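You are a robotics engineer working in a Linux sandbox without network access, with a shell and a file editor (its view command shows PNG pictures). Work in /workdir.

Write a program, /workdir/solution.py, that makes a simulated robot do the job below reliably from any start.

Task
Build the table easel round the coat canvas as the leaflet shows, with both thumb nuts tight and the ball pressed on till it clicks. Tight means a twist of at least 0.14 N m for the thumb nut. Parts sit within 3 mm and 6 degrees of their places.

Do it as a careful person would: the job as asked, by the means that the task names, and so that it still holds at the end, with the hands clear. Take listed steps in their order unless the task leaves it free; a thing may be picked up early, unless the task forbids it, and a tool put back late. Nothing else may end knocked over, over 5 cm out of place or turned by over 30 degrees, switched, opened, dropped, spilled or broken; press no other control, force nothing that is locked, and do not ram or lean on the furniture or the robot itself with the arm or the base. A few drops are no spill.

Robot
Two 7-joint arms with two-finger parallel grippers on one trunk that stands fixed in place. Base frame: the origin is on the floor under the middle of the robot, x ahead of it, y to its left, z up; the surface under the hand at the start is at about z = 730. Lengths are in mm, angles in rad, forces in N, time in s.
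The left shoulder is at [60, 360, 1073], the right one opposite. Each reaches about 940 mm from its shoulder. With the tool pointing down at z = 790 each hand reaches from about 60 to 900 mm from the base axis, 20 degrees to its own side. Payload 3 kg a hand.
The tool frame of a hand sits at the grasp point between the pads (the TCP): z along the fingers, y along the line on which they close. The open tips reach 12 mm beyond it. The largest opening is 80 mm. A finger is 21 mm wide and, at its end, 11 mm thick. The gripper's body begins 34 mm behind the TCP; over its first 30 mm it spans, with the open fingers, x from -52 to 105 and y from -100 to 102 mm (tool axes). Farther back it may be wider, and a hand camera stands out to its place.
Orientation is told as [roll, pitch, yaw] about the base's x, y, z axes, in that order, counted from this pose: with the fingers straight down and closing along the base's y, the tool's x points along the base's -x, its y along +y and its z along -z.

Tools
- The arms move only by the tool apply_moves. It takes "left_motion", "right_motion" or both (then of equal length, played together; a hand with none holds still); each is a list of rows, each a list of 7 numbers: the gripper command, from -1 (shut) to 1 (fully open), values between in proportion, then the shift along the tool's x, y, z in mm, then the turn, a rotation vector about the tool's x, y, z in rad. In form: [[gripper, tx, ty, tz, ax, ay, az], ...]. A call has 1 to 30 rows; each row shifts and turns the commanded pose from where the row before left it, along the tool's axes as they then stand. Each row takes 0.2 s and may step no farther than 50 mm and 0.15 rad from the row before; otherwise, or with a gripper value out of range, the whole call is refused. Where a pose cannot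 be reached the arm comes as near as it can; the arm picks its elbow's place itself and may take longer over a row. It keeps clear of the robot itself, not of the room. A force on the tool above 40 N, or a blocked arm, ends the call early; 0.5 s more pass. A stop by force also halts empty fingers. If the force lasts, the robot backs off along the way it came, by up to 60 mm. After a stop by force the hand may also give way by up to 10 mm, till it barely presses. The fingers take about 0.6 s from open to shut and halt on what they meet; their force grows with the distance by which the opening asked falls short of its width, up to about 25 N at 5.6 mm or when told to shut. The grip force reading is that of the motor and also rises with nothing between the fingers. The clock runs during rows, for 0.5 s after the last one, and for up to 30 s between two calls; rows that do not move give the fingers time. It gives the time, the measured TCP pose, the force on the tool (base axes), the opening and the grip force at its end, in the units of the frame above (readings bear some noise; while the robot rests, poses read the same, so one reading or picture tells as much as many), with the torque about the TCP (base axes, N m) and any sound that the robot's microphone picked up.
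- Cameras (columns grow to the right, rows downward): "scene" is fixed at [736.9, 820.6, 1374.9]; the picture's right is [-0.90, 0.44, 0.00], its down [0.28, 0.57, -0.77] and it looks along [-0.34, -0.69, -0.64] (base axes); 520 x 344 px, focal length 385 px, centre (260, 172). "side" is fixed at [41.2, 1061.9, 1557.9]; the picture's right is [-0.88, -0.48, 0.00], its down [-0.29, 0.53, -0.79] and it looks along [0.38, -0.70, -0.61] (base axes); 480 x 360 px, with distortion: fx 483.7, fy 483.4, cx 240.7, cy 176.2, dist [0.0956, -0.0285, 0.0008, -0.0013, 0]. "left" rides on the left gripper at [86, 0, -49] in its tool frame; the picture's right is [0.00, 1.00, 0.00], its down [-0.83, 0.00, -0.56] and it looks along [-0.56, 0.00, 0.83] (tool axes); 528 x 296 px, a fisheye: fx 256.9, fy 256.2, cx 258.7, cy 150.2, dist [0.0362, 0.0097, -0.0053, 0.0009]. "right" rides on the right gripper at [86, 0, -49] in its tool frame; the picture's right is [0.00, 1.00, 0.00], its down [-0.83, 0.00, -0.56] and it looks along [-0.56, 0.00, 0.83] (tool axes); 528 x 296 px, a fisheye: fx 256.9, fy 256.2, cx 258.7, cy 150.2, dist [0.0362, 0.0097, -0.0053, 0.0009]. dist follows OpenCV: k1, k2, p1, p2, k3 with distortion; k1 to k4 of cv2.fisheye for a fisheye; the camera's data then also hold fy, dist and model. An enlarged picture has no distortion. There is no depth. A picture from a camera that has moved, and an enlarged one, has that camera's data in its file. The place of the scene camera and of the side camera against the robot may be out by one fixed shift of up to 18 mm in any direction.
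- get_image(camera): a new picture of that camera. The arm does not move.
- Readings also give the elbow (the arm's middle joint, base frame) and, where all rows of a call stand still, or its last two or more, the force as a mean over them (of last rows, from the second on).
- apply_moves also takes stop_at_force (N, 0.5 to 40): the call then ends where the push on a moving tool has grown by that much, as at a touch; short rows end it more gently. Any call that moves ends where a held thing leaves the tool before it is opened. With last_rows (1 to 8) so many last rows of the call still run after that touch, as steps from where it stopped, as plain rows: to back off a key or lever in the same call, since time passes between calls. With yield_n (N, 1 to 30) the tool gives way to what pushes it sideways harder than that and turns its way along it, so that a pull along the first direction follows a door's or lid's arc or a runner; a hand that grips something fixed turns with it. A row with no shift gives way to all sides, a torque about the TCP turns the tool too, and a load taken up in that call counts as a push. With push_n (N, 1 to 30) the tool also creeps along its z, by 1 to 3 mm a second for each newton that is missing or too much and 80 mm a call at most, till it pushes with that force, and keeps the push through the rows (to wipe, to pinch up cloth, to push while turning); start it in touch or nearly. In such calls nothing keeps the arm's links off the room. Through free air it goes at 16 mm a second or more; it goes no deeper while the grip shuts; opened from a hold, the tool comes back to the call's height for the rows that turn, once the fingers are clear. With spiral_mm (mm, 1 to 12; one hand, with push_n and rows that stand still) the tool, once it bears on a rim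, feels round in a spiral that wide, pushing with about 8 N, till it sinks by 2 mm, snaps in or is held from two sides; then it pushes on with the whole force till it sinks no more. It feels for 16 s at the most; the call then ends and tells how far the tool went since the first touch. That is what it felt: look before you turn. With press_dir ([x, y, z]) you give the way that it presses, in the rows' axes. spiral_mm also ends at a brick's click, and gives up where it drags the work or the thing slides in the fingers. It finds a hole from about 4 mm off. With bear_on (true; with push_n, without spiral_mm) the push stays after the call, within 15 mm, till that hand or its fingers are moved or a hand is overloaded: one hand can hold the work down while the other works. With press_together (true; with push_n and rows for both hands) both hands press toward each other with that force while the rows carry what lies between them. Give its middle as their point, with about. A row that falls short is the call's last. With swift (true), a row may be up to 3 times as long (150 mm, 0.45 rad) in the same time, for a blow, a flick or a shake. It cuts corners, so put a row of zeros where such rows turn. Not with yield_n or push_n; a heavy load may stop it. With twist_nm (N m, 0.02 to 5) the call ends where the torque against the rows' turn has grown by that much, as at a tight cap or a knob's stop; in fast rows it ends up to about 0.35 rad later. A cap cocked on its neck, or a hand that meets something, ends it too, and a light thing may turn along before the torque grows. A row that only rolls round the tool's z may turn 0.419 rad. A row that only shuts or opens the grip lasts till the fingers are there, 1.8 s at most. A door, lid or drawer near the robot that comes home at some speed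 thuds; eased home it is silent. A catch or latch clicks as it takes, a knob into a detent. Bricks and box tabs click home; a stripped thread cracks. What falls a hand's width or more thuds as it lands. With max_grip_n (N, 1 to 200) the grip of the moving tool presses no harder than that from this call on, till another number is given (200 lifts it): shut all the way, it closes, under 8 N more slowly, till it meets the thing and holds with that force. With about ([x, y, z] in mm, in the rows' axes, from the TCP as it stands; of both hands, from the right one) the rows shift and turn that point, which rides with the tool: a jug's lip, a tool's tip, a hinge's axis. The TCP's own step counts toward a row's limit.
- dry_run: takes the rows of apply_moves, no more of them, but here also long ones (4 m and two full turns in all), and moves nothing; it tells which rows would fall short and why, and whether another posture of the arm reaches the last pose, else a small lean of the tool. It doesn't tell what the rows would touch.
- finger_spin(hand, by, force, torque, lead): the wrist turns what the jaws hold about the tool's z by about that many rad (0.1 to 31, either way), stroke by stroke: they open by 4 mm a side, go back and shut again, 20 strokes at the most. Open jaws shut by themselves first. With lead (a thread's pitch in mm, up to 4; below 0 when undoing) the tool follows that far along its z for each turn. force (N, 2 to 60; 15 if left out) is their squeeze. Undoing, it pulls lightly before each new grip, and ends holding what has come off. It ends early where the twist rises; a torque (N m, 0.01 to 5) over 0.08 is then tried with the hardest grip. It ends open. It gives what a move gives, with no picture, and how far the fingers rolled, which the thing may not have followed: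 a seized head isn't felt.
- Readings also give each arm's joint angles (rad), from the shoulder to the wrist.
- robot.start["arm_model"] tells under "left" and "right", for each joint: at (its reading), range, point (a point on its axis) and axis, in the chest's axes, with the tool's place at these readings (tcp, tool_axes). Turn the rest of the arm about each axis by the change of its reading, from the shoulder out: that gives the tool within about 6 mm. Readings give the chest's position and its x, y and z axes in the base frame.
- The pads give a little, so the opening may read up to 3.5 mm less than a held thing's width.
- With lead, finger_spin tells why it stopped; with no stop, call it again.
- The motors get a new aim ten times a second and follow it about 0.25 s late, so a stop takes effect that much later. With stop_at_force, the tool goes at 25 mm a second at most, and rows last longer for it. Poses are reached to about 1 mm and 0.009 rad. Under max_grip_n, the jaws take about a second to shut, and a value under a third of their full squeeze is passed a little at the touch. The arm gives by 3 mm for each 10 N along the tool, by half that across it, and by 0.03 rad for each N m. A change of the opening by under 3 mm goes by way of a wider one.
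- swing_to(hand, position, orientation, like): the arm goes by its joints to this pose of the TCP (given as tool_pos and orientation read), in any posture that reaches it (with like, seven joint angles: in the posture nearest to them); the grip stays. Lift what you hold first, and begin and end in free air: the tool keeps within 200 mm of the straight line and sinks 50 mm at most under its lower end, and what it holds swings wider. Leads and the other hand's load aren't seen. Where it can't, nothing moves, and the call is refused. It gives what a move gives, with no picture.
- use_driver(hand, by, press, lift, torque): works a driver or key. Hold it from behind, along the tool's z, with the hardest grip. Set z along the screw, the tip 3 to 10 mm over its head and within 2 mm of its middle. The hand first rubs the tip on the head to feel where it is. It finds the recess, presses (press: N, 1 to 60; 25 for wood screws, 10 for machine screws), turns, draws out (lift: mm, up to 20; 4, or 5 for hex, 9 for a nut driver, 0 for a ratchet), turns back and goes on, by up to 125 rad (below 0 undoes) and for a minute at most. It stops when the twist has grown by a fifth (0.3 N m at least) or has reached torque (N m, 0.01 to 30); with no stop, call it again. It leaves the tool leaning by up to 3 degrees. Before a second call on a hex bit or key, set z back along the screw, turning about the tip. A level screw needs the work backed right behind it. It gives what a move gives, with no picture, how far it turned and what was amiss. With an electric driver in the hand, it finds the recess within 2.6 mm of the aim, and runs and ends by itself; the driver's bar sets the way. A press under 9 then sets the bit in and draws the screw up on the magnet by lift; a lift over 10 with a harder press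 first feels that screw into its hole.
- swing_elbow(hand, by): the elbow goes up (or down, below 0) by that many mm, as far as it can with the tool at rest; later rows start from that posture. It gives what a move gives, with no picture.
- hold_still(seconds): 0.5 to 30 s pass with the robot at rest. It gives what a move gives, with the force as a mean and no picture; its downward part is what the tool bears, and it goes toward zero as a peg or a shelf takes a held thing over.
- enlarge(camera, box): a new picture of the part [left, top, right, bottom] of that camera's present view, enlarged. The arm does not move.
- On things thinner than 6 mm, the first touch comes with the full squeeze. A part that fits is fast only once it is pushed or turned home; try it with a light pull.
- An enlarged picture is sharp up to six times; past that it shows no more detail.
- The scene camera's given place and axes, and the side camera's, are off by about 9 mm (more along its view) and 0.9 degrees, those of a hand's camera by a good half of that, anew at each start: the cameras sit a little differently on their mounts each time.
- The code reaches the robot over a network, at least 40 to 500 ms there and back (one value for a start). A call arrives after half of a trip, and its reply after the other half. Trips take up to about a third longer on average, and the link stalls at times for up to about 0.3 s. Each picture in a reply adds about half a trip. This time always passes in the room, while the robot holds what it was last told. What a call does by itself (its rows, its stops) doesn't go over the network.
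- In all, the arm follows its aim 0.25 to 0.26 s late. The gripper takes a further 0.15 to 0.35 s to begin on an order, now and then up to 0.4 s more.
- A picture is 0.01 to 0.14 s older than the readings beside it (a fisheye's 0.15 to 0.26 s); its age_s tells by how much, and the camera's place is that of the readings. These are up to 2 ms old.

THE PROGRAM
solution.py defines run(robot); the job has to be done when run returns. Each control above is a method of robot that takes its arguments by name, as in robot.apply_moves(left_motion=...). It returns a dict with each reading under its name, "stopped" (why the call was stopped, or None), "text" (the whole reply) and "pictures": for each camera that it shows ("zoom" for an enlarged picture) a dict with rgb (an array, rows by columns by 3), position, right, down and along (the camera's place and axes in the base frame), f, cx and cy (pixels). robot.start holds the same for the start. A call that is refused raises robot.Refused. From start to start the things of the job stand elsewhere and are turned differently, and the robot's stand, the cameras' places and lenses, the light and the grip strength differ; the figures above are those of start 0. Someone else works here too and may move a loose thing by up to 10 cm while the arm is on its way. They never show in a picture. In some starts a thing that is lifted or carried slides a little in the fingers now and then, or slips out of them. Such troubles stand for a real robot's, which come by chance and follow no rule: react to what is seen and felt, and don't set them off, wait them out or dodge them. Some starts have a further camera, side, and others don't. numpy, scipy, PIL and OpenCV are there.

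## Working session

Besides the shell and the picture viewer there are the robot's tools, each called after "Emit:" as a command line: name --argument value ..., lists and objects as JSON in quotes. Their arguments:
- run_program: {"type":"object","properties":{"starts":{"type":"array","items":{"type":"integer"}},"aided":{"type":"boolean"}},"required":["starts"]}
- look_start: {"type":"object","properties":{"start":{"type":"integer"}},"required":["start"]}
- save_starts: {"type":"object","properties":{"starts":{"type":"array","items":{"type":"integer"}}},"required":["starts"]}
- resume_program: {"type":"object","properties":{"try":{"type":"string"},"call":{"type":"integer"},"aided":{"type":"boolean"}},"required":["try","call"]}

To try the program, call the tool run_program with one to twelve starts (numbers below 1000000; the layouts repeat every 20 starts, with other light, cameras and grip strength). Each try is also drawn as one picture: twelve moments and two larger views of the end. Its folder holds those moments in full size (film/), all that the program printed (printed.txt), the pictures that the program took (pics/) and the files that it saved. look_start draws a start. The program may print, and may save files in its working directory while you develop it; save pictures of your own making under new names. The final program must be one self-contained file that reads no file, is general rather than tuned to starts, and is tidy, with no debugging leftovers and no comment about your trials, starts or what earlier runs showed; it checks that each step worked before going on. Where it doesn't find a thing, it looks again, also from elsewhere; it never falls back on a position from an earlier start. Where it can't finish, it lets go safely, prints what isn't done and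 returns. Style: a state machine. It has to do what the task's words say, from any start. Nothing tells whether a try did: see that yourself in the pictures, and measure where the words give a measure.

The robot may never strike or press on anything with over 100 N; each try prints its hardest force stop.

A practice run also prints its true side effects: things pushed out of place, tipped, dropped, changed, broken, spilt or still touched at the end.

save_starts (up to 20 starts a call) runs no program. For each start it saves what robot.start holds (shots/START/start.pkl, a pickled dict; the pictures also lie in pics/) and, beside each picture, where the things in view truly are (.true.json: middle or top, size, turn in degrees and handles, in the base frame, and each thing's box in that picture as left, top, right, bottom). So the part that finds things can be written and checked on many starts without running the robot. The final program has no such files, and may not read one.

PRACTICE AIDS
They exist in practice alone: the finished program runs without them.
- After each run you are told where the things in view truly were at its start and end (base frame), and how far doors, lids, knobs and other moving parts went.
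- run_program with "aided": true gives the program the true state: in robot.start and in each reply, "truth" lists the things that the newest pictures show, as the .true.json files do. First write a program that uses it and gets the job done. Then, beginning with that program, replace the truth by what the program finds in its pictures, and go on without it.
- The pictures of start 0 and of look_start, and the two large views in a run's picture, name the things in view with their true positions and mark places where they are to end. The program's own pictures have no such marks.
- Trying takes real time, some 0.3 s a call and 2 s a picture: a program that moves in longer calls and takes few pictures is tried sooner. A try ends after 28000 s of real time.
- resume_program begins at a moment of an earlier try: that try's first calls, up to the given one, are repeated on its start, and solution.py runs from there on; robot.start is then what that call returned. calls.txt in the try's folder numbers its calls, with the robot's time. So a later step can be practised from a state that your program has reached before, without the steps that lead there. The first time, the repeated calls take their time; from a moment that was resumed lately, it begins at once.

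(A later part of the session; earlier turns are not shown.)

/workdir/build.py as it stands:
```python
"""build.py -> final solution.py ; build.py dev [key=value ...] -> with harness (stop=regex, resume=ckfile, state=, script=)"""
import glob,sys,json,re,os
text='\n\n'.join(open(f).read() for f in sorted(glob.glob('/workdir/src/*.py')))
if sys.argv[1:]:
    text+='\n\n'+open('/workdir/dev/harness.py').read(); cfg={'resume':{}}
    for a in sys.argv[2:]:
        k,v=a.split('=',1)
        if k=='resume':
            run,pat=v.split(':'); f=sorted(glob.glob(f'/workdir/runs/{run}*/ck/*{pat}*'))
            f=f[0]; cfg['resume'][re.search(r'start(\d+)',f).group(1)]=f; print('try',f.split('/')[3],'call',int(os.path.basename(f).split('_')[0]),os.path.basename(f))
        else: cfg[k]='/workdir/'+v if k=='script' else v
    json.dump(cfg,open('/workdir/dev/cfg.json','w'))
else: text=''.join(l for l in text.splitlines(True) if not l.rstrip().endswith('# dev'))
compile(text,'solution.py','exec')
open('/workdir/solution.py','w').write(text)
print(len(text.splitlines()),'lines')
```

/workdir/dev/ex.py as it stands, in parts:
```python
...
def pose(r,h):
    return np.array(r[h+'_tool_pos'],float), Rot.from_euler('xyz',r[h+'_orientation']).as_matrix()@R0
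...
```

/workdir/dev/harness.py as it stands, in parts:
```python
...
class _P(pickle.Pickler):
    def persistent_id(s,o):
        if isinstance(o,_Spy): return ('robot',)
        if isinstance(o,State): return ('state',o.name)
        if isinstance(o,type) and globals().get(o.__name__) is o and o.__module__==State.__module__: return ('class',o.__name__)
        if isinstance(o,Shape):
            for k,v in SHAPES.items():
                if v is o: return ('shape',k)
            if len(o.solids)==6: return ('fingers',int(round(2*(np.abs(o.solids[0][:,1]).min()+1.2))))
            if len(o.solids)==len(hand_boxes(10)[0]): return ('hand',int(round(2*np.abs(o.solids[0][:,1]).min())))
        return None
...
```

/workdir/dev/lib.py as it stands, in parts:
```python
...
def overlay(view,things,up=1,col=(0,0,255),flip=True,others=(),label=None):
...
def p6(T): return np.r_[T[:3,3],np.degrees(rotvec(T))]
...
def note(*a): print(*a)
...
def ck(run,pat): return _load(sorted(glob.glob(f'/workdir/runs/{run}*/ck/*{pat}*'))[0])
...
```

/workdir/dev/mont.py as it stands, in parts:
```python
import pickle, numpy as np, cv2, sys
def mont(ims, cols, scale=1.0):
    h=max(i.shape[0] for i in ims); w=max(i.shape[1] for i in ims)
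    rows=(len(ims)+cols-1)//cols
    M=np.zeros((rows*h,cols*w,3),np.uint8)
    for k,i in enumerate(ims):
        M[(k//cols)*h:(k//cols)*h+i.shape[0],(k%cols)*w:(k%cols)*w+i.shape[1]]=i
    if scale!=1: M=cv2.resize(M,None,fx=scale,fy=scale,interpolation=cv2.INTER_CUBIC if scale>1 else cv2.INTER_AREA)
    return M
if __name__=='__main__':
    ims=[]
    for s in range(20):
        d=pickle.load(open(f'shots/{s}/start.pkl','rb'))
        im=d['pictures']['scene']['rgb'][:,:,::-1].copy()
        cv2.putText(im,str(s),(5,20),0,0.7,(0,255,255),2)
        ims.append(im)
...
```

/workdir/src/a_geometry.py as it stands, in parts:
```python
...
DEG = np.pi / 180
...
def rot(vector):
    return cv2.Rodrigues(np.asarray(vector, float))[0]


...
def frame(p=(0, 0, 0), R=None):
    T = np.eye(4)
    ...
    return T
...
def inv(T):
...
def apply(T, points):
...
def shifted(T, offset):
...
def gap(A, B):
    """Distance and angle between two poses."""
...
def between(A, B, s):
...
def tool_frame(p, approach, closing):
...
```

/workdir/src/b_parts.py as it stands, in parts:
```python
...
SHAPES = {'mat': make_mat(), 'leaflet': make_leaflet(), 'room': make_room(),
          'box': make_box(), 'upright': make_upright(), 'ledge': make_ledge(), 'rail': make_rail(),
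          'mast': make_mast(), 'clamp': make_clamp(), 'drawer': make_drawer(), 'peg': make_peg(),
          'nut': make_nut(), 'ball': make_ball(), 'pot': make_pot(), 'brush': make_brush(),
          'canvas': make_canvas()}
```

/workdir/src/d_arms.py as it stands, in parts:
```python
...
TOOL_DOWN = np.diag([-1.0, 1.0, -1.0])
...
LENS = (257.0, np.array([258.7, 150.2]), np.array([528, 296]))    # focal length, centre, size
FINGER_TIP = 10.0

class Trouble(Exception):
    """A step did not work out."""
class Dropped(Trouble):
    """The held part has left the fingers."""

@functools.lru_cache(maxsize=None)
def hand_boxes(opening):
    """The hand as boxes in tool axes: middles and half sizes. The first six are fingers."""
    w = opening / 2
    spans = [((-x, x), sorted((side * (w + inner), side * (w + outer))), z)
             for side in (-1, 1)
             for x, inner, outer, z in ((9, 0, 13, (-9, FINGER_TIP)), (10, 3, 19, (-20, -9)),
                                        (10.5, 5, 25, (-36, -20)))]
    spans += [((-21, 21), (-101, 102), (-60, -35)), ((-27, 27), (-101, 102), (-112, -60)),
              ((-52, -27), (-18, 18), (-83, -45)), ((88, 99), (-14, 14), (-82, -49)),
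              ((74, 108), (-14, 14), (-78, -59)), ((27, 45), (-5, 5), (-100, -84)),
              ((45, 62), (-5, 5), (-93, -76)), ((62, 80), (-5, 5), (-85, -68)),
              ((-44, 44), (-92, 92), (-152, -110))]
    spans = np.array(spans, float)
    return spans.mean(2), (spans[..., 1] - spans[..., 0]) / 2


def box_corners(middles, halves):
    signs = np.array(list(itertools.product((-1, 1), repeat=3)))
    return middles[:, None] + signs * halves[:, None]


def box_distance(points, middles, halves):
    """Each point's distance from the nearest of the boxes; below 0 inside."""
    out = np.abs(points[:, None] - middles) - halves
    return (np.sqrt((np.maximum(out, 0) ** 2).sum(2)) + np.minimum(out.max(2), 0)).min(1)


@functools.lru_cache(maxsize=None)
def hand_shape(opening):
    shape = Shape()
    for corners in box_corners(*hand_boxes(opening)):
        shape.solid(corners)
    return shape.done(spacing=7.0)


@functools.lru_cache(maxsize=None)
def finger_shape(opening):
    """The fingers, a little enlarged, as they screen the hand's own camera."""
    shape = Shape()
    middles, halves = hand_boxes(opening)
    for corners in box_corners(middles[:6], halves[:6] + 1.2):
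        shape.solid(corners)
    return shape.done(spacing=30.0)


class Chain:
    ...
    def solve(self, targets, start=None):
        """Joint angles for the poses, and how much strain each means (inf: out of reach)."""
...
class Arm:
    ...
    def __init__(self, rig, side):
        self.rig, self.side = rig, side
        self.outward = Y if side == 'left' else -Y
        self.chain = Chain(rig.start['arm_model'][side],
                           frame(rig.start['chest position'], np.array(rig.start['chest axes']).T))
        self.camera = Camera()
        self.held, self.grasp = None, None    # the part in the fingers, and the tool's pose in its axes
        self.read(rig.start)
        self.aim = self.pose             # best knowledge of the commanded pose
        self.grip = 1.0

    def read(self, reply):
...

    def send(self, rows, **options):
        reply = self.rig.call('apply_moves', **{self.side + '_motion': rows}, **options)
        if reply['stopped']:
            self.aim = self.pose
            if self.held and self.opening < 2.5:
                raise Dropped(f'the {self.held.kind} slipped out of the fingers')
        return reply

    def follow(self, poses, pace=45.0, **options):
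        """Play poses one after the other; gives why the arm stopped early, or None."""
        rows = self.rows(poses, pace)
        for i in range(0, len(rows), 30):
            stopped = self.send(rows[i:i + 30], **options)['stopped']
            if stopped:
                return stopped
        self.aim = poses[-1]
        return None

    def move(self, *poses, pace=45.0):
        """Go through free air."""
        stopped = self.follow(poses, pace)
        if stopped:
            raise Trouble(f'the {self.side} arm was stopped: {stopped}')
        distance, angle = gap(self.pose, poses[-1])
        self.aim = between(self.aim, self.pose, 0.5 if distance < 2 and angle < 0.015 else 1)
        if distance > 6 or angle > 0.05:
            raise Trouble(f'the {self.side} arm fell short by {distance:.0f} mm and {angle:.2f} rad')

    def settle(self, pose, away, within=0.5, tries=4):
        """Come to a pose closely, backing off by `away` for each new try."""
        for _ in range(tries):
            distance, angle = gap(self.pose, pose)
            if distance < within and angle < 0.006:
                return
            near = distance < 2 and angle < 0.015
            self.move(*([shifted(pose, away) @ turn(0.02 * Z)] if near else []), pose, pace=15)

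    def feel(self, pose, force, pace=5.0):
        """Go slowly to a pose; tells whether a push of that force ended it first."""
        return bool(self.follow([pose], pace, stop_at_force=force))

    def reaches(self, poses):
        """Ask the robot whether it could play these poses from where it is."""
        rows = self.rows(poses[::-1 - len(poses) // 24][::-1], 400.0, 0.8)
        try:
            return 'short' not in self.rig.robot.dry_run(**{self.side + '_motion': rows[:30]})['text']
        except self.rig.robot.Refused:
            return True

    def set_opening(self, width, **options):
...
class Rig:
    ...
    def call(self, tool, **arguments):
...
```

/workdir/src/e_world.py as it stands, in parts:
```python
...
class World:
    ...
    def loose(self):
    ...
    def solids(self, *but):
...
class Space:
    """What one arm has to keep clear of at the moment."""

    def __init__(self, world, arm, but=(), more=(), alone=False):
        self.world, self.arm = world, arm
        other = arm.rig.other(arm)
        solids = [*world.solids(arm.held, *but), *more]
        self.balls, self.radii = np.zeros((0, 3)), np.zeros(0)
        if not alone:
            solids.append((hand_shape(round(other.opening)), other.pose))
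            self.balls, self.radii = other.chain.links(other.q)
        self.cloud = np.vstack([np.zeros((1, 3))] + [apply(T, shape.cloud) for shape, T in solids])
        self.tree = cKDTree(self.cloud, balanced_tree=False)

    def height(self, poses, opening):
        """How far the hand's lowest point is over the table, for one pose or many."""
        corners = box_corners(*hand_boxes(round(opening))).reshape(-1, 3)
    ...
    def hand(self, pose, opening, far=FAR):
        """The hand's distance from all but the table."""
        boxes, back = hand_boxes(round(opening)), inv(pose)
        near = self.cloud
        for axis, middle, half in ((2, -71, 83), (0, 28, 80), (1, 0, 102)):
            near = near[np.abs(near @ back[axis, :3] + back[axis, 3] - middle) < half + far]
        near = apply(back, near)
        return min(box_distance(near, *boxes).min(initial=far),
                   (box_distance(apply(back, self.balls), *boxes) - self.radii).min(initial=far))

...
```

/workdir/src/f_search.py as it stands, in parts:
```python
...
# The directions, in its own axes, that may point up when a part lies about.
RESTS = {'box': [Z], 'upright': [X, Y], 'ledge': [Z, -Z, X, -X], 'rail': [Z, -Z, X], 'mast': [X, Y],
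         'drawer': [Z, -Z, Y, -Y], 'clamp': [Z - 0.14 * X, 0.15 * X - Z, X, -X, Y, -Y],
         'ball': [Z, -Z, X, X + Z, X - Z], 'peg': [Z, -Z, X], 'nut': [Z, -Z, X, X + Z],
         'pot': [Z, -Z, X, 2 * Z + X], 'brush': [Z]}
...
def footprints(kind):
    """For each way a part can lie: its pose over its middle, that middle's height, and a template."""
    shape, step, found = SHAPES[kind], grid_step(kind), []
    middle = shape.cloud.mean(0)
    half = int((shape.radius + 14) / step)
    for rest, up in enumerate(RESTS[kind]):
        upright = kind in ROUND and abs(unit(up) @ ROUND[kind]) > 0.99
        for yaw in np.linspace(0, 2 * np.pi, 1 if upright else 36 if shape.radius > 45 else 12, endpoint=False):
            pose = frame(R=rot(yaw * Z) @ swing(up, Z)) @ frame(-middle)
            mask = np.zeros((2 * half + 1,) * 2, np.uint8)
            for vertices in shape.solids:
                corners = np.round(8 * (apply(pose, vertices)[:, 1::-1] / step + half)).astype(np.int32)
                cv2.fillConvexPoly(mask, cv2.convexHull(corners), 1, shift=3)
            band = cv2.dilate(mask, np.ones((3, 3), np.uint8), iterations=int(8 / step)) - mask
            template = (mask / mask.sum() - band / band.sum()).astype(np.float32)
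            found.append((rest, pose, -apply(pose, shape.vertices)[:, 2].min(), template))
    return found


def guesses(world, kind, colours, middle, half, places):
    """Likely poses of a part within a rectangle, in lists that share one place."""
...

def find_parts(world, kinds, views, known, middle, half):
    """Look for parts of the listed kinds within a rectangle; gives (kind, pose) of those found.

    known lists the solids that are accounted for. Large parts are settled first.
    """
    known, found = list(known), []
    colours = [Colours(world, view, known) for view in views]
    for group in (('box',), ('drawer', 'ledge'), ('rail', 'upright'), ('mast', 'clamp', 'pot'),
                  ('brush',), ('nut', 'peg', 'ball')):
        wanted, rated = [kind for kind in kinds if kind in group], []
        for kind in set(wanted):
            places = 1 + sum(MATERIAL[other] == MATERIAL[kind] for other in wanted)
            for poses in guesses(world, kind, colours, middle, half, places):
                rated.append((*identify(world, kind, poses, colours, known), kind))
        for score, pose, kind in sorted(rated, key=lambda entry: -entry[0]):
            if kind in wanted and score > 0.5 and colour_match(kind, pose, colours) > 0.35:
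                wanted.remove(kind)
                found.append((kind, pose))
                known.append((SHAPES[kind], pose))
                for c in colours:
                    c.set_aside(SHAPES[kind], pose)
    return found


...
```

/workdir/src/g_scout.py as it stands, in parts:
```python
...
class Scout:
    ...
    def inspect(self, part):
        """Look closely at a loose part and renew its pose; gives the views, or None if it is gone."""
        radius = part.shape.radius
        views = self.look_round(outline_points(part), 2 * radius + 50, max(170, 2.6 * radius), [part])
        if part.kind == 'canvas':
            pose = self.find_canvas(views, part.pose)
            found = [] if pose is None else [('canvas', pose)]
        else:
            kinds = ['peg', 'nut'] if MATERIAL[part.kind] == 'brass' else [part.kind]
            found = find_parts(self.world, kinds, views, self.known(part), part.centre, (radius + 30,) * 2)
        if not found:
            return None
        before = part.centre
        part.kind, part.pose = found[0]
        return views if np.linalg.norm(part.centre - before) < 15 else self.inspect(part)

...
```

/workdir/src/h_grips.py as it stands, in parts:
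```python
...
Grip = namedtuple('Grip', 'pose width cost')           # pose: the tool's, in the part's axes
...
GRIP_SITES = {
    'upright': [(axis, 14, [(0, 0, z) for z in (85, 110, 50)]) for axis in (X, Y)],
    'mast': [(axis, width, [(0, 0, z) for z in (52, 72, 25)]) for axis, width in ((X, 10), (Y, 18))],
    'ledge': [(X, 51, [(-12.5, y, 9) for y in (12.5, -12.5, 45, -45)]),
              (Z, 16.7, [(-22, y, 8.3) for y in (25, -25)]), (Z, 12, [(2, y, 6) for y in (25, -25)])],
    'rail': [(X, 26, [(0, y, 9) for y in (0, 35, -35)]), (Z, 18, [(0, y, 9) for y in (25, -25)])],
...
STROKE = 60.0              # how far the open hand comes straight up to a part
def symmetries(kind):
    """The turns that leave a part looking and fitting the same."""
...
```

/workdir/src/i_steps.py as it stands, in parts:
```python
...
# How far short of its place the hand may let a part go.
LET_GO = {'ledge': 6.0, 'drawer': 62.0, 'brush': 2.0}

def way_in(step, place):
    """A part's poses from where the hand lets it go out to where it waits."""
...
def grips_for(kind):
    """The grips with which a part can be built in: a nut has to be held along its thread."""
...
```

```bash
cd /workdir && python3 - <<'E'
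s=open('src/d_arms.py').read()
s=s.replace("FINGER_TIP = 10.0","FINGER_TIP = 12.0")
s=s.replace("""        self.aim = self.pose             # best knowledge of the commanded pose
""","""        self.aim, self.doubt = self.pose, 0.3    # the commanded pose as far as known, and its variance
""")
i=s.index("    def send(self"); j=s.index("    def reaches(self")
s=s[:i]+'''    def send(self, rows, **options):
        """Play rows, and keep track of the commanded pose."""
        reply = self.rig.call('apply_moves', **{self.side + '_motion': rows}, **options)
        start, stopped = self.aim, reply['stopped']
        for row in rows:
            self.aim = self.aim @ frame(row[1:4], rot(row[4:]))
        if stopped and "row's line" in stopped:
            line = self.aim[:3, 3] - start[:3, 3]
            self.aim = between(start, self.aim, (self.pose[:3, 3] - start[:3, 3]) @ line / (line @ line + 1e-9))
        elif stopped or 'push_n' in options or 'yield_n' in options:
            self.aim, self.doubt = self.pose, 1.0
        if stopped and self.held and self.opening < 2.5:
            raise Dropped(f'the {self.held.kind} slipped out of the fingers')
        return reply

    def follow(self, poses, pace=45.0, **options):
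        """Play poses one after the other; gives why the arm stopped early, or None."""
        rows = self.rows(poses, pace)
        for i in range(0, len(rows), 30):
            stopped = self.send(rows[i:i + 30], **options)['stopped']
            if stopped:
                return stopped
        return None

    def move(self, *poses, pace=45.0):
        """Go through free air. The hand lands a little off its aim, the more so the faster it went."""
        self.doubt += (0.002 * gap(self.aim, poses[-1])[0]) ** 2 + 0.01
        stopped = self.follow(poses, pace)
        if stopped:
            raise Trouble(f'the {self.side} arm was stopped: {stopped}')
        distance, angle = gap(self.pose, self.aim)
        scatter = 0.5 + 0.045 * pace
        if distance > 5 * scatter + 3 or angle > 0.05:
            raise Trouble(f'the {self.side} arm fell short by {distance:.0f} mm and {angle:.2f} rad')
        gain = self.doubt / (self.doubt + scatter ** 2)
        self.aim = frame(between(self.aim, self.pose, gain)[:3, 3], between(self.aim, self.pose, 0.1)[:3, :3])
        self.doubt *= 1 - gain

    def feel(self, pose, force, pace=5.0):
        """Go slowly and straight to a pose; tells whether a push of that force ended it first."""
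        return bool(self.follow([pose], pace, stop_at_force=force))

'''+s[j:]
open('src/d_arms.py','w').write(s)
E
cat > dev/x_touch.py <<'E'
arm=b.rig.arms[1]
arm.move(frame((560,-470,1000),TOOL_DOWN)); arm.set_opening(0)
def low(R,op):
    c=box_corners(*hand_boxes(op)).reshape(-1,3)@R.T; i=c[:,2].argmin(); return -c[i,2],i//8
for op,v in ((0,(0,0,0)),(0,(0,15,0)),(0,(0,-15,0)),(0,(0,30,0)),(0,(0,-30,0)),(0,(0,-42,0)),(0,(0,42,0)),(0,(0,-55,0)),(0,(0,55,0)),(0,(12,0,0)),(0,(22,0,0)),(0,(32,0,0)),(0,(-32,0,0)),(30,(0,0,0)),(30,(20,0,0))):
    if abs(op-arm.opening)>5: arm.set_opening(op)
    R=rot(np.pi/2*Z)@TOOL_DOWN@rot(np.radians(v)); h,part=low(R,op)
    arm.move(frame((560,-470,850),R)); arm.move(frame((560,-470,730+h+12),R),pace=15)
    s=arm.feel(frame((560,-470,730+max(h-25,6)),R),3,pace=1.0)
    note(op,v,'model',low(arm.pose[:3,:3],op),'touch',s,arm.pose[2,3]-730)
    arm.move(frame((560,-470,850),R))
E
python3 build.py dev script=dev/x_touch.py
```

```text
2072 lines
```

Emit:
run_program --starts '[0]'

```text
start 0: the program ran to its end; ended at 142 s after 63 calls; force stops 0; side effects: none; picture: runs/013_start0/film.png
truly, at the start (base frame, mm): easel upright middle [415.0, 417.0, 753.0], turned 104.0 degrees; brass peg middle [693.0, -191.0, 750.0], turned 138.0 degrees; easel upright middle [467.0, 417.0, 753.0], turned 104.0 degrees; brass peg middle [481.0, 159.0, 744.0], turned -157.0 degrees; easel ledge middle [559.0, 440.0, 746.0], turned 52.0 degrees; head rail middle [433.0, 218.0, 747.0], turned 82.0 degrees; easel mast middle [675.0, 416.0, 755.0], turned 148.0 degrees; coat canvas middle [670.0, -95.0, 813.0], turned -90.0 degrees; canvas clamp middle [385.0, -29.0, 746.0], turned -111.0 degrees; pencil drawer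 middle [576.0, -210.0, 746.0], turned -30.0 degrees; blue water pot middle [474.0, -166.0, 753.0], turned 28.0 degrees; short red brush middle [593.0, -45.0, 751.0], turned -180.0 degrees; thumb nut middle [404.0, 110.0, 745.0], turned 21.0 degrees; thumb nut middle [382.0, -263.0, 737.0], turned 48.0 degrees; ball finial middle [795.0, -88.0, 742.0], turned 169.0 degrees; easel box middle [587.0, 180.0, 770.0], turned -90.0 degrees
truly, at the end (base frame, mm): easel upright middle [415.0, 417.0, 753.0], turned 104.0 degrees; brass peg middle [693.0, -191.0, 750.0], turned 138.0 degrees; easel upright middle [467.0, 417.0, 753.0], turned 104.0 degrees; brass peg middle [481.0, 159.0, 744.0], turned -157.0 degrees; easel ledge middle [559.0, 440.0, 746.0], turned 52.0 degrees; head rail middle [433.0, 218.0, 747.0], turned 82.0 degrees; easel mast middle [675.0, 416.0, 755.0], turned 148.0 degrees; coat canvas middle [670.0, -95.0, 813.0], turned -90.0 degrees; canvas clamp middle [385.0, -29.0, 746.0], turned -111.0 degrees; pencil drawer middle [576.0, -210.0, 746.0], turned -30.0 degrees; blue water pot middle [474.0, -166.0, 753.0], turned 28.0 degrees; short red brush middle [593.0, -45.0, 751.0], turned -180.0 degrees; thumb nut middle [404.0, 110.0, 745.0], turned 21.0 degrees; thumb nut middle [382.0, -263.0, 737.0], turned 48.0 degrees; ball finial middle [795.0, -88.0, 742.0], turned 169.0 degrees; easel box middle [587.0, 180.0, 770.0], turned -90.0 degrees
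```

```bash
cd /workdir && cat runs/013_start0/log.txt
```

```text
[5 14s] 0 (0.0, 0.0, 0.0) model (12.04, 0.0) touch True 11.9
[9 21s] 0 (0.0, 15.0, 0.0) model (13.96, 3.0) touch True 14.3
[13 30s] 0 (0.0, -15.0, 0.0) model (13.92, 0.0) touch True 14.4
[17 39s] 0 (0.0, 30.0, 0.0) model (14.89, 0.0) touch True 15.7
[21 48s] 0 (0.0, -30.0, 0.0) model (14.89, 0.0) touch True 15.6
[25 56s] 0 (0.0, -42.0, 0.0) model (29.68, 9.0) touch True 27.3
[29 66s] 0 (0.0, 42.0, 0.0) model (14.97, 3.0) touch True 16.0
[33 77s] 0 (0.0, -55.0, 0.0) model (54.24, 10.0) touch True 49.6
[37 88s] 0 (0.0, 55.0, 0.0) model (16.68, 8.0) touch True 16.7
[41 97s] 0 (12.0, 0.0, 0.0) model (14.39, 3.0) touch True 13.9
[45 105s] 0 (22.0, 0.0, 0.0) model (15.98, 3.0) touch True 15.1
[49 113s] 0 (32.0, 0.0, 0.0) model (23.79, 6.0) touch True 23.9
[53 123s] 0 (-32.0, 0.0, 0.0) model (23.66, 6.0) touch True 24.1
[58 133s] 30 (0.0, 0.0, 0.0) model (12.02, 0.0) touch True 12.2
[62 141s] 30 (20.0, 0.0, 0.0) model (20.83, 3.0) touch True 20.3
```

```bash
cd /workdir && python3 - <<'E'
s=open('src/d_arms.py').read()
i=s.index("@functools.lru_cache(maxsize=None)\ndef hand_boxes"); j=s.index("def box_corners")
s=s[:i]+'''@functools.lru_cache(maxsize=None)
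def hand_boxes(opening):
    """The hand as boxes in tool axes: middles and half sizes. The first eight are the fingers."""
    spans = [((-FINGER_HALF, FINGER_HALF), sorted((side * (opening / 2 + inner), side * (opening / 2 + outer))), z)
             for side in (-1, 1)
             for inner, outer, z in ((0, 11, (0, FINGER_TIP)), (0, 14, (-9, 0)), (3, 19, (-20, -9)),
                                     (5, 25, (-36, -20)))]
    spans += [((-21, 21), (-101, 102), (-60, -35)), ((-27, 27), (-101, 102), (-112, -60)),
              ((-44, 44), (-92, 92), (-152, -110)), ((-52, -27), (-18, 18), (-83, -45))]
    spans += [(x, (-5, 5), z) for x, z in (((27, 45), (-100, -84)), ((45, 62), (-93, -76)), ((62, 80), (-85, -68)))]
    spans += [(x, (-14, 14), z) for x, z in (((84, 97), (-84, -50)), ((74, 103), (-80, -59)), ((74, 109), (-76, -67)))]
    spans = np.array(spans, float)
    return spans.mean(2), (spans[..., 1] - spans[..., 0]) / 2


'''+s[j:]
s=s.replace("FINGER_TIP = 12.0","FINGER_TIP, FINGER_HALF = 12.0, 10.5")
s=s.replace("box_corners(middles[:6], halves[:6] + 1.2)","box_corners(middles[:8], halves[:8] + (0, 1, 0))")
open('src/d_arms.py','w').write(s)
s=open('dev/harness.py').read()
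s=s.replace("if len(o.solids)==6: return ('fingers',int(round(2*(np.abs(o.solids[0][:,1]).min()+1.2))))","if len(o.solids)==8: return ('fingers',int(round(2*(np.abs(o.solids[0][:,1]).max()-12))))")
open('dev/harness.py','w').write(s)

s=open('src/h_grips.py').read()
i=s.index("@functools.lru_cache(maxsize=None)\ndef grips")
s=s[:i]+'''@functools.lru_cache(maxsize=None)
def grips(kind):
    """All ways to hold a part in which the hand touches it with the pads alone."""
    shape, found = SHAPES[kind], []
    cloud = shape.cloud[::1 + len(shape.cloud) // 1200]
    for closing, width, points in GRIP_SITES[kind]:
        boxes = hand_boxes(round(width + 6))
        straight = X if closing is Z else -Z
        flips = (1,) if len(symmetries(kind)) > 1 and closing is not Z else (1, -1)
        for point, depth, tilt, flip in itertools.product(points, (11, 7.5, 5), range(-180, 180, 10), flips):
            approach = rot(tilt * DEG * closing) @ straight
            square = approach if kind == 'ball' else rot(round(tilt / 90) * np.pi / 2 * closing) @ straight
            slant = np.linalg.norm(np.cross(approach, square))
            corner = FINGER_TIP * (approach @ square) + FINGER_HALF * slant
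            pose = tool_frame(point + (depth - corner) * square, approach, flip * closing)
            inside = apply(inv(pose), cloud)
            if all(box_distance(inside + out * Z, *boxes).min() > 1.5 for out in (0, 20)):
                lever = np.linalg.norm(point - shape.centre)
                found.append(Grip(pose, width, 0.012 * lever + 0.025 * (11 - depth) ** 2 + 0.3 * slant))
    return found


class Berth:
    """How well each of some grips suits one arm, at a place where a part is taken or left.

    way lists the part's poses from that place outward; spares are the gaps
    that the open fingers may leave round the part, the widest first.
    """

    def __init__(self, world, arm, part, way, choices, spares):
        self.space = Space(world, arm, but=[part], alone=True, around=(way[0][:3, 3], 480))
        self.way, self.choices, self.spares = np.array(way), choices, spares
        self.holds = symmetries(part.kind) @ np.array([grip.pose for grip in choices])[:, None]
        tools = way[0] @ self.holds
        widths = np.array([[grip.width] for grip in choices])
        usable = tools[..., 2, 2] < 0.3
        for width in np.unique(widths):
            these = usable & (widths == width)
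            usable[these] = self.space.height(tools[these], width + spares[-1]) > 1.2
        self.strains, self.postures = np.full(usable.shape, np.inf), np.zeros((*usable.shape, 2, 7))
        if usable.any():
            near, strains = arm.chain.solve(tools[usable])
            far, more = arm.chain.solve(way[-1] @ self.holds[usable], near)
            self.strains[usable], self.postures[usable] = np.maximum(strains, more), np.stack([near, far], 1)
        self.hopes = self.strains.min(1)

    def rate(self, i, j, limit):
        """The cost of cramped room for grip i with the part's turn j, and how wide to open the fingers."""
        space, width = self.space, self.choices[i].width
        carried = self.way @ self.holds[i, j]
        stroke = [carried[0] @ frame(-out * Z) for out in (0, 14, 34, STROKE)]
        least = max(1.2, 8 - 5 * np.sqrt(limit))

        def room(poses, opening):
            free = min(8, space.height(poses[0], opening) + 3)
            for pose in poses:
                if free > least:
                    free = min(free, space.hand(pose, opening, 8))
            return free

        best, closed = (np.inf, None), room(carried, width)
        for spare in self.spares if closed > least else ():
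            free = min(closed, room(stroke, width + spare))
            cost = ((8 - free) / 5) ** 2 + 0.05 * (self.spares[0] - spare)
            if free > least and cost < best[0]:
                best = cost, min(width + spare, 80)
            if free == closed:
                break
        return best if best[1] and min(map(space.links, self.postures[i, j])) > 10 else (np.inf, None)

    def best(self, i, limit=np.inf):
        """Cost, tool pose and opening for grip i; the cost is inf if it would exceed the limit."""
        best = np.inf, None, None
        for j in np.argsort(self.strains[i]):
            strain = self.strains[i, j]
            if not strain + 0.1 < limit:
                break
            cost, opening = self.rate(i, j, limit - strain)
            if strain + cost < limit:
                limit = strain + cost
                best = limit, self.way[0] @ self.holds[i, j], opening
        return best


def take_berth(world, arm, part, choices):
    return Berth(world, arm, part, [shifted(part.pose, lift * Z) for lift in (0, 15, 35, 60)], choices, (16, 11, 7))


def leave_berth(world, arm, part, way, choices):
    return Berth(world, arm, part, way, choices, (10, 6))


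Pick = namedtuple('Pick', 'cost arm grip tool opening')


def plan_pick(world, arms, part, way, choices):
    """The best way for one hand to take a part and put it in its place, or None."""
    best, limit = None, np.inf
    for arm in arms:
        take = take_berth(world, arm, part, choices)
        usable = np.flatnonzero(np.isfinite(take.hopes))
        if not len(usable):
            continue
        leave = leave_berth(world, arm, part, way, [choices[i] for i in usable])
        own = np.array([choices[i].cost for i in usable])
        for k in np.argsort(own + take.hopes[usable] + leave.hopes):
            cost, tool, opening = take.best(usable[k], limit - own[k] - leave.hopes[k]) if leave.hopes[k] < limit else (np.inf, 0, 0)
            if cost < np.inf:
                cost += own[k] + leave.best(k, limit - own[k] - cost)[0]
            if cost < limit:
                best, limit = Pick(cost, arm, choices[usable[k]], tool, opening), cost - 0.05
    return best
'''
open('src/h_grips.py','w').write(s)

s=open('src/e_world.py').read()
s=s.replace("but=(), more=(), alone=False):","but=(), more=(), alone=False, around=None):")
s=s.replace("""        self.tree = cKDTree(self.cloud, balanced_tree=False)
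""","""        self.tree = cKDTree(self.cloud, balanced_tree=False)
        if around:
            self.cloud = self.cloud[np.linalg.norm(self.cloud - around[0], axis=1) < around[1]]
""")
s=s.replace("for axis, middle, half in ((2, -71, 83), (0, 28, 80), (1, 0, 102)):","for axis, middle, half in ((2, -70, 82), (0, 29, 81), (1, 0, 102)):")
open('src/e_world.py','w').write(s)
s=open('src/i_steps.py').read()
s=s.replace("LET_GO = {'ledge': 6.0,","LET_GO = {'peg': 5.0, 'ledge': 6.0,")
open('src/i_steps.py','w').write(s)
E
python3 build.py dev stop='right_peg FIND'; python3 dev/t_plan.py 7 | cut -c1-190
```

```text
2074 lines
start 7 [687.33 130.84 738.52]
  right upright     312 1.6+0.8s l cost 0.24 (leave 0.20) at [ 0. -1. 85.] pick z [ 0.  0. -1.] x [-0. -1. -0.] place z [ 0. -1. -0.] x [0.1 0.  1. ] 16
  left upright      312 0.0+0.8s l cost 0.27 (leave 0.17) at [ 0.  1. 85.] pick z [ 0.  0. -1.] x [0. 1. 0.] place z [ 0. -1. -0.] x [-0.1 -0.  -1. ] 16
  right peg         216 0.2+6.3s r cost 0.54 (leave 0.21) at [ 0.  0. 36.] pick z [-0.6 -0.1 -0.8] x [-0.8  0.1  0.6] place z [ 0.7  0.  -0.7] x [-0.7 -0.  -0.7] 16.0
  left peg          216 0.0+6.1s r cost 0.52 (leave 0.23) at [ 0.  0. 36.] pick z [-0.5 -0.  -0.9] x [ 0.8 -0.3 -0.5] place z [ 0.8  0.  -0.6] x [0.6 0.  0.8] 16.0
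  ledge            742 2.0s NONE [-0.02 -0.01  1.  ]
  head rail         446 2.0+0.8s l cost 1.21 (leave 0.13) at [ 0. 35. 14.] pick z [-0.  0. -1.] x [-0.  1.  0.] place z [-0.1 -0.  -1. ] x [-0.  1.  0.] 16
  right thumb nut  3 0.0s NONE [-0.04  0.19  0.98]
  left thumb nut   3 0.2s NONE [ 0.09 -0.07  0.99]
  mast              453 1.0+0.7s l cost 0.28 (leave 0.13) at [ 0.  4. 52.] pick z [ 0.   0.3 -0.9] x [-0.   0.9  0.3] place z [-0.  -0.9 -0.3] x [-0.1  0.3 -0.9] 16
  canvas            372 2.6+1.3s l cost 1.16 (leave 0.05) at [  0.  34. 143.] pick z [ 0.  -0.6 -0.8] x [-0.   0.8 -0.6] place z [-0.1 -0.6 -0.8] x [-0.1  0.8 -0.6] 16
  clamp             580 1.9+0.8s l cost 1.70 (leave 0.16) at [-13.   0.  17.] pick z [-0.2 -0.1 -1. ] x [ 0.2  1.  -0.2] place z [-0.1 -0.2 -1. ] x [-0.   1.  -0.2] 16
  ball              108 0.1+1.3s l cost 1.07 (leave 0.11) at [ 3.  0. 15.] pick z [-0. -0. -1.] x [-0.3  0.9  0. ] place z [-0.1 -0.8 -0.6] x [ 0.1 -0.6  0.8] 15.999999999999996
  drawer            515 2.9+0.6s l cost 0.47 (leave 0.00) at [40.  0. 16.] pick z [ 0. -0. -1.] x [-1. -0. -0.] place z [ 0.  0. -1.] x [-1. -0. -0.] 16
  pot               108 0.2+6.0s l cost 0.51 (leave 0.09) at [ 0.  0. 26.] pick z [ 0.  0. -1.] x [0.7 0.7 0. ] place z [ 0.2 -0.  -1. ] x [-1.   0.3 -0.2] 16.0
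  brush            64 7.2s NONE [0.   0.02 1.  ]
```

Emit:
run_program --starts '[0]'

```text
start 0: the program ran to its end; ended at 132 s after 77 calls; force stops 0; side effects: none; picture: runs/014_start0/film.png
truly, at the start (base frame, mm): easel upright middle [415.0, 417.0, 753.0], turned 104.0 degrees; brass peg middle [693.0, -191.0, 750.0], turned 138.0 degrees; easel upright middle [467.0, 417.0, 753.0], turned 104.0 degrees; brass peg middle [481.0, 159.0, 744.0], turned -157.0 degrees; easel ledge middle [559.0, 440.0, 746.0], turned 52.0 degrees; head rail middle [433.0, 218.0, 747.0], turned 82.0 degrees; easel mast middle [675.0, 416.0, 755.0], turned 148.0 degrees; coat canvas middle [670.0, -95.0, 813.0], turned -90.0 degrees; canvas clamp middle [385.0, -29.0, 746.0], turned -111.0 degrees; pencil drawer middle [576.0, -210.0, 746.0], turned -30.0 degrees; blue water pot middle [474.0, -166.0, 753.0], turned 28.0 degrees; short red brush middle [593.0, -45.0, 751.0], turned -180.0 degrees; thumb nut middle [404.0, 110.0, 745.0], turned 21.0 degrees; thumb nut middle [382.0, -263.0, 737.0], turned 48.0 degrees; ball finial middle [795.0, -88.0, 742.0], turned 169.0 degrees; easel box middle [587.0, 180.0, 770.0], turned -90.0 degrees
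truly, at the end (base frame, mm): easel upright middle [415.0, 417.0, 753.0], turned 104.0 degrees; brass peg middle [693.0, -191.0, 750.0], turned 138.0 degrees; easel upright middle [467.0, 417.0, 753.0], turned 104.0 degrees; brass peg middle [481.0, 159.0, 744.0], turned -157.0 degrees; easel ledge middle [559.0, 440.0, 746.0], turned 52.0 degrees; head rail middle [433.0, 218.0, 747.0], turned 82.0 degrees; easel mast middle [675.0, 416.0, 755.0], turned 148.0 degrees; coat canvas middle [670.0, -95.0, 813.0], turned -90.0 degrees; canvas clamp middle [385.0, -29.0, 746.0], turned -111.0 degrees; pencil drawer middle [576.0, -210.0, 746.0], turned -30.0 degrees; blue water pot middle [474.0, -166.0, 753.0], turned 28.0 degrees; short red brush middle [593.0, -45.0, 751.0], turned -180.0 degrees; thumb nut middle [404.0, 110.0, 745.0], turned 21.0 degrees; thumb nut middle [382.0, -263.0, 737.0], turned 48.0 degrees; ball finial middle [795.0, -88.0, 742.0], turned 169.0 degrees; easel box middle [587.0, 180.0, 770.0], turned -90.0 degrees
FIND: no grip
```

```bash
cd /workdir && cat runs/014_start0/log.txt; ls runs/014_start0/snap
```

```text
[0 0s] == - SURVEY cpu 2 real 0
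[68 90s] == - NEXT_STEP cpu 64 real 169
[68 90s] == right_upright FIND cpu 64 real 169
[77 132s] == right_upright RECOVER cpu 68 real 205
[77 132s] == right_upright GIVE_UP cpu 68 real 205ls: cannot access 'runs/014_start0/snap': No such file or directory
```

```bash
cd /workdir && cat > dev/t1.py <<'E'
exec(open('/workdir/dev/lib.py').read())
b=ck('014','RECOVER'); w=b.world
print(b.part.kind,p6(b.part.pose),b.part.pose[:3,:3]); print([t.kind for t in w.things])
for arm in b.rig.arms:
    G=grips_for('upright'); t=take_berth(w,arm,b.part,G); L=leave_berth(w,arm,b.part,way_in(b.step,b.place),G)
    print(arm.side,np.isfinite(t.hopes).sum(),np.isfinite(L.hopes).sum(),(np.isfinite(t.hopes+L.hopes)).sum())
    for i in np.flatnonzero(np.isfinite(t.hopes+L.hopes))[:400:8]: print(i,G[i].pose[:3,3],t.hopes[i].round(2),t.best(i)[0],L.hopes[i].round(2),L.best(i)[0])
E
python3 dev/t1.py; tail -12 runs/014_start0/calls.txt
```

```text
upright [464.2  501.46 743.78  68.46 -70.73  70.68] [[-0.03 -1.    0.  ]
 [-0.   -0.   -1.  ]
 [ 1.   -0.03 -0.  ]]
['mat', 'room', 'leaflet', 'canvas', 'box', 'ledge', 'drawer', 'rail', 'upright', 'upright', 'mast', 'clamp', 'pot', 'brush', 'nut', 'peg', 'peg', 'nut', 'ball']
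left 0 180 0
right 0 180 0
66 88.5 s apply_moves
67 89.8 s hold_still
68 90.0 s enlarge
69 121.0 s apply_moves
70 121.5 s dry_run
71 124.8 s apply_moves
72 126.1 s hold_still
73 126.2 s enlarge
74 126.8 s dry_run
75 130.4 s apply_moves
76 131.7 s hold_still
77 131.8 s enlarge
```

```bash
cd /workdir && cat > dev/t1.py <<'E'
exec(open('/workdir/dev/lib.py').read())
b=ck('014','RECOVER'); w=b.world; a=ck('014','FIND')
for t in a.world.loose():
    if t.kind in('upright','mast'): print(t.kind,t.centre,t.pose[:3,0])
print([v.eye-b.part.centre for v in b.views])
cv2.imwrite('view/a.png',np.hstack([overlay(v,[(b.part.shape,b.part.pose)]) for v in b.views]))
E
python3 dev/t1.py
```

```text
upright [415.32 416.22 754.19] [-1.    0.   -0.05]
upright [467.15 416.43 754.18] [ 1.    0.   -0.01]
mast [674.93 415.86 755.55] [-1.   -0.01 -0.02]
[array([-107.32,  127.83,  150.37]), array([ 67.53,  52.48, 211.62])]
```

View /workdir/view/a.png

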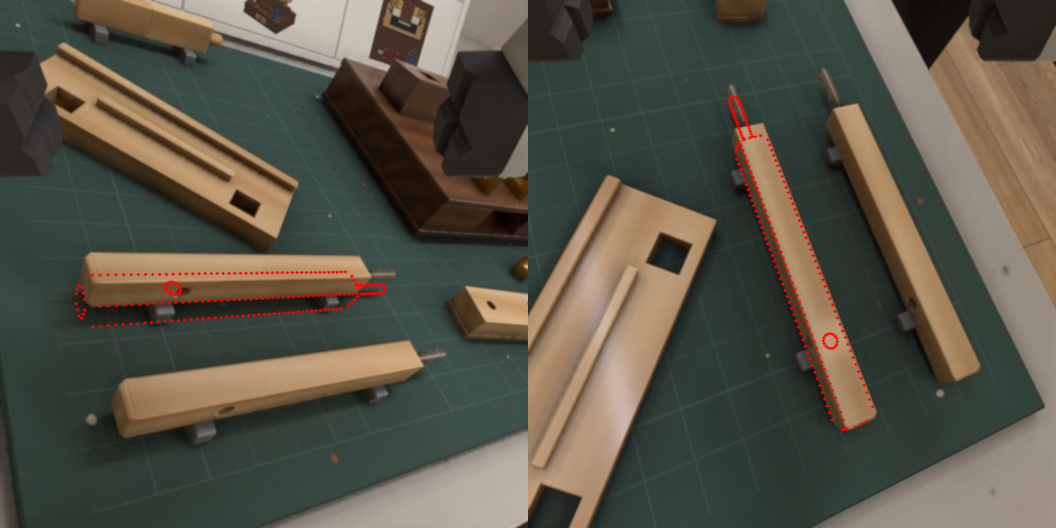

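```bash
cd /workdir && python3 - <<'E'
s=open('src/f_search.py').read()
s=s.replace("RESTS = {'box': [Z], 'upright': [X, Y],","RESTS = {'box': [Z], 'upright': [Y],")
s=s.replace("""    for rest, up in enumerate(RESTS[kind]):
""","""    lifts = (0, 8) if kind in ('upright', 'mast', 'brush') else (0,)      # these may lie on rests
    for rest, (up, lift) in enumerate(itertools.product(RESTS[kind], lifts)):
""")
s=s.replace("found.append((rest, pose, -apply(pose, shape.vertices)[:, 2].min(), template))","found.append((rest, pose, lift - apply(pose, shape.vertices)[:, 2].min(), template))")
s=s.replace("def find_parts(world, kinds, views, known, middle, half):","def find_parts(world, kinds, views, known, middle, half, hint=None):")
s=s.replace("""    known lists the solids that are accounted for. Large parts are settled first.
""","""    known lists the solids that are accounted for; hint is a thing as it was last seen.
    Large parts are settled first.
""")
s=s.replace("""            for poses in guesses(world, kind, colours, middle, half, places):
""","""            starts = guesses(world, kind, colours, middle, half, places)
            if hint and hint.kind == kind:
                starts = [[hint.pose, *poses] for poses in starts[:1]] + starts[1:] or [[hint.pose]]
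            for poses in starts:
""")
open('src/f_search.py','w').write(s)
s=open('src/g_scout.py').read()
s=s.replace("part.centre, (radius + 30,) * 2)","part.centre, (radius + 30,) * 2, part)")
open('src/g_scout.py','w').write(s)
E
python3 build.py dev stop='right_peg FIND' resume=014:FIND
```

```text
try 014_start0 call 68 0068_right_upright_FIND.pkl
2079 lines
```

Emit:
resume_program --try "014_start0" --call 68

```text
start 0: the program ran to its end; ended at 241 s after 87 calls; force stops 0; side effects: none; picture: runs/015_start0/film.png
truly, at the start (base frame, mm): easel upright middle [415.0, 417.0, 753.0], turned 104.0 degrees; brass peg middle [693.0, -191.0, 750.0], turned 138.0 degrees; easel upright middle [467.0, 417.0, 753.0], turned 104.0 degrees; brass peg middle [481.0, 159.0, 744.0], turned -157.0 degrees; easel ledge middle [559.0, 440.0, 746.0], turned 52.0 degrees; head rail middle [433.0, 218.0, 747.0], turned 82.0 degrees; easel mast middle [675.0, 416.0, 755.0], turned 148.0 degrees; coat canvas middle [670.0, -95.0, 813.0], turned -90.0 degrees; canvas clamp middle [385.0, -29.0, 746.0], turned -111.0 degrees; pencil drawer middle [576.0, -210.0, 746.0], turned -30.0 degrees; blue water pot middle [474.0, -166.0, 753.0], turned 28.0 degrees; short red brush middle [593.0, -45.0, 751.0], turned -180.0 degrees; thumb nut middle [404.0, 110.0, 745.0], turned 21.0 degrees; thumb nut middle [382.0, -263.0, 737.0], turned 48.0 degrees; ball finial middle [795.0, -88.0, 742.0], turned 169.0 degrees; easel box middle [587.0, 180.0, 770.0], turned -90.0 degrees
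truly, at the end (base frame, mm): easel upright middle [702.0, 284.0, 745.0], turned 21.0 degrees; brass peg middle [693.0, -191.0, 750.0], turned 138.0 degrees; easel upright middle [628.0, 130.0, 861.0], turned -90.0 degrees; brass peg middle [484.0, 160.0, 745.0], turned -157.0 degrees; easel ledge middle [559.0, 440.0, 746.0], turned 52.0 degrees; head rail middle [433.0, 218.0, 747.0], turned 82.0 degrees; easel mast middle [675.0, 416.0, 755.0], turned 152.0 degrees; coat canvas middle [670.0, -95.0, 813.0], turned -90.0 degrees; canvas clamp middle [385.0, -29.0, 746.0], turned -111.0 degrees; pencil drawer middle [576.0, -210.0, 746.0], turned -30.0 degrees; blue water pot middle [474.0, -166.0, 753.0], turned 28.0 degrees; short red brush middle [593.0, -45.0, 751.0], turned -180.0 degrees; thumb nut middle [404.0, 110.0, 745.0], turned 21.0 degrees; thumb nut middle [382.0, -263.0, 737.0], turned 48.0 degrees; ball finial middle [795.0, -88.0, 742.0], turned 169.0 degrees; easel box middle [587.0, 180.0, 770.0], turned -90.0 degrees
stopped as asked
```

```bash
cd /workdir && ls runs | tail -2; cat runs/015*/log.txt; ls runs/015*/snap
```

```text
014_start0
015_start0
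[68 0s] resumed /workdir/runs/014_start0/ck/0068_right_upright_FIND.pkl
[68 0s] == right_upright FIND cpu 2 real 75
[77 105s] plan left 0.84 grip [  0.    -1.    85.   -69.28 -69.28 -69.28] tool [ 467.01  415.2   754.16 -126.88  126.6    -0.79] 25
[77 105s] == right_upright PICK cpu 7 real 94
[81 119s] last look [-0.07 -0.05 -0.39  0.11  0.11  0.39] 0.92 158
[84 126s] closed 13.3 [-0.11  0.3  -0.03 -0.08 -0.05 -0.11] [0.  0.1 0.3]
[85 127s] == right_upright CARRY cpu 7 real 115
[86 133s] == right_upright ALIGN cpu 8 real 123
[96 146s] in hand [ 0.58 -1.31 -0.55 -0.15 -0.33  3.36] (0.75, 503.0)
[96 146s]    one view [-0.27  0.32  0.15 -0.69  0.17 -0.43] (0.75, 112.0)
[96 146s]    one view [-0.12 -0.43  0.9  -0.34  0.27  0.07] (0.76, 200.0)
[96 146s]    one view [ 1.15  0.49  0.42  0.33 -0.48 -0.88] (0.73, 191.0)
[96 146s] support box [ 0.89 -0.02 -0.88  0.03  0.11 -0.22] (0.8, 1094.0)
[96 146s]    one view [ 0.75  0.97 -0.58  0.01  0.01  0.02] (0.06, 7.0)
[96 146s]    one view [ 0.17 -0.38  0.29 -0.02  0.01 -0.06] (0.8, 605.0)
[96 146s]    one view [-0.58 -0.21  0.43  0.02 -0.05  0.03] (0.81, 482.0)
[96 146s] == right_upright INSERT cpu 9 real 148
[98 150s] insert 0 False [ 0.01  0.71 22.22 -0.01 -0.14  0.35] [-0.8  1.  -0.3]
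[99 151s] insert 3 False [-0.43 -0.24 20.8  -0.05  0.09  0.29] [-1.6  0.5  4.2]
[100 152s] insert 6 True [-0.28 -0.57 20.53 -0.06  0.14  0.35] [-0.4 -0.1  0.3]
[100 152s] == right_upright RELEASE cpu 10 real 159
[101 153s] released [ 0.1 -0.3 -0.9] 24.2
[102 155s] == right_upright VERIFY cpu 10 real 164
[105 157s] verify [-1.08 -0.52 19.58 -0.15  1.42  1.83] (0.68, 420.0)
[105 157s] == right_upright NEXT_STEP cpu 10 real 168
[105 157s] == left_upright FIND cpu 10 real 168
[114 173s] plan left 0.43 grip [  0.     4.64  85.    90.73  90.73 -52.38] tool [ 415.44  415.37  758.32 -110.31 -110.38  -28.89] 30
[114 173s] == left_upright PICK cpu 13 real 187
[119 184s] last look [ 0.36  0.85 -0.05  0.22 -0.08  2.2 ] 0.91 150
[122 190s] closed 13.2 [-0.19  1.58 -0.16  0.03 -0.05 -0.25] [-0.7  0.1 -1.2]
[123 192s] == left_upright CARRY cpu 13 real 206
[125 201s] == left_upright ALIGN cpu 13 real 220
[135 216s] in hand [ 2.76  3.4  -0.59  1.93 -1.27 -1.58] (0.16, 509.0)
[135 216s]    one view [ 0.1  -0.26 -0.13 -0.   -0.09 -0.25] (0.18, 110.0)
[135 216s]    one view [ 0.45  0.15  0.22  0.03 -0.22  0.04] (0.14, 200.0)
[135 216s]    one view [-0.07 -0.02 -0.02 -0.12  0.21  0.02] (0.18, 199.0)
[135 216s] support box [-0.    0.33 -0.61  0.17 -0.23 -0.21] (0.67, 1019.0)
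[135 216s]    one view [-1.26  0.78  1.12  0.    0.    0.06] (0.42, 354.0)
[135 216s]    one view [-0.07 -0.49  0.87 -0.06 -0.08  0.09] (0.76, 301.0)
[135 216s]    one view [-0.3   0.14 -0.65  0.04  0.02  0.06] (0.84, 364.0)
[135 216s] == left_upright INSERT cpu 15 real 245
[137 219s] insert 0 False [ 0.35  0.47 22.83 -0.   -0.17 -0.11] [0.4 0.3 0.3]
[138 221s] insert 3 False [-0.24  0.68 21.13  0.01 -0.17 -0.22] [ 0.2  0.  -0.3]
[139 222s] insert 6 False [ 0.2   0.84 17.67 -0.   -0.14 -0.22] [ 0.4 -0.7 -0.4]
[140 223s] insert 9 False [ 0.61  1.06 14.99  0.01 -0.17 -0.22] [-0.7 -0.1 -0.1]
[141 224s] insert 12 False [-0.11  1.35 12.16  0.01 -0.17 -0.22] [-0.6  0.  -0.3]
[142 226s] insert 15 False [-0.94  0.9   8.42 -0.   -0.14 -0.22] [-0.2  0.2 -0.2]
[143 227s] insert 18 False [-0.38  0.89  5.07 -0.   -0.14 -0.22] [ 0.2  0.  -0.2]
[144 228s] insert 21 False [-1.39 -0.13  2.21 -0.   -0.14 -0.22] [0.  0.2 0.5]
[145 229s] insert 24 False [ 0.03  0.88 -1.34  0.01 -0.16 -0.22] [-0.8  1.2 -0.8]
[146 230s] insert 27 False [-1.34  1.26 -3.85  0.01 -0.16 -0.22] [ 0.5 -0.6 -0.3]
[147 232s] insert 30 False [-0.92  1.05 -6.92  0.01 -0.16 -0.22] [ 0.9 -0.2 -0.6]
[148 233s] insert 33 False [-0.94  1.32 -9.24 -0.01 -0.13 -0.27] [ 0.1 -0.1 -0.5]
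[149 234s] insert 36 False [ -0.83   1.01 -12.96  -0.01  -0.13  -0.27] [-0.8 -0.3 -0.5]
[150 235s] insert 39 False [ -0.65   1.7  -15.98  -0.    -0.17  -0.11] [-0.5  0.6  0. ]
[150 235s] == left_upright RELEASE cpu 15 real 269
[151 237s] released [ 0.5  1.1 -0.2] 24.3
[152 239s] == left_upright VERIFY cpu 15 real 274
[155 241s] verify [ -0.87   6.25 -17.76   1.9   -0.17   0.22] (0.26, 279.0)
[155 241s] == left_upright NEXT_STEP cpu 15 real 278
[155 241s] == right_peg FIND cpu 15 real 278
0081_pick.jpg
0081_pick.pkl
0096_align.jpg
0096_align.pkl
0105_verify.jpg
0105_verify.pkl
0119_pick.jpg
0119_pick.pkl
0135_align.jpg
0135_align.pkl
0155_verify.jpg
0155_verify.pkl
```

```bash
cd /workdir && grep -E "^12[345] " runs/015_start0/replies.txt | sed 's/right_tool_pos.*right_grip_force//' | cut -c1-700; python3 -c "
import cv2,numpy as np
a=cv2.imread('runs/015_start0/snap/0096_align.jpg'); b=cv2.imread('runs/015_start0/snap/0135_align.jpg'); cv2.imwrite('view/a.png',np.vstack([a,b]))"
```

```text
123 apply_moves {'left_motion': '6 rows'} clock: 191.8 | left_tool_pos: [415.1, 415.4, 818.2] | left_orientation: [0.037, 0.515, -1.544] | left_ft_force: [-0.7, -0.1, -0.1] | left_moment: [-0.02, 0.03, 0.03] | left_opening: 13.2 | left_grip_force: 24.8 | : 0.0 | left joints allow a turn about the tool's z of: [3.142, -2.618]
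124 apply_moves {'left_motion': '30 rows'} clock: 199.0 | left_tool_pos: [578.4, 250.4, 928.7] | left_orientation: [-0.133, 1.061, 1.194] | left_ft_force: [0.1, 0.2, -0.6] | left_moment: [-0.01, -0.02, 0.01] | left_opening: 13.2 | left_grip_force: 25.1 | : 0.0 | left joints allow a turn about the tool's z of: [4.189, -1.396]
125 apply_moves {'left_motion': '6 rows'} clock: 200.8 | left_tool_pos: [635.5, 233.7, 898.6] | left_orientation: [0.487, 1.265, 2.037] | left_ft_force: [0.3, 0.2, -0.6] | left_moment: [0.01, -0.01, 0.01] | left_opening: 13.2 | left_grip_force: 25.2 | : 0.1 | left joints allow a turn about the tool's z of: [4.363, -1.222]
```

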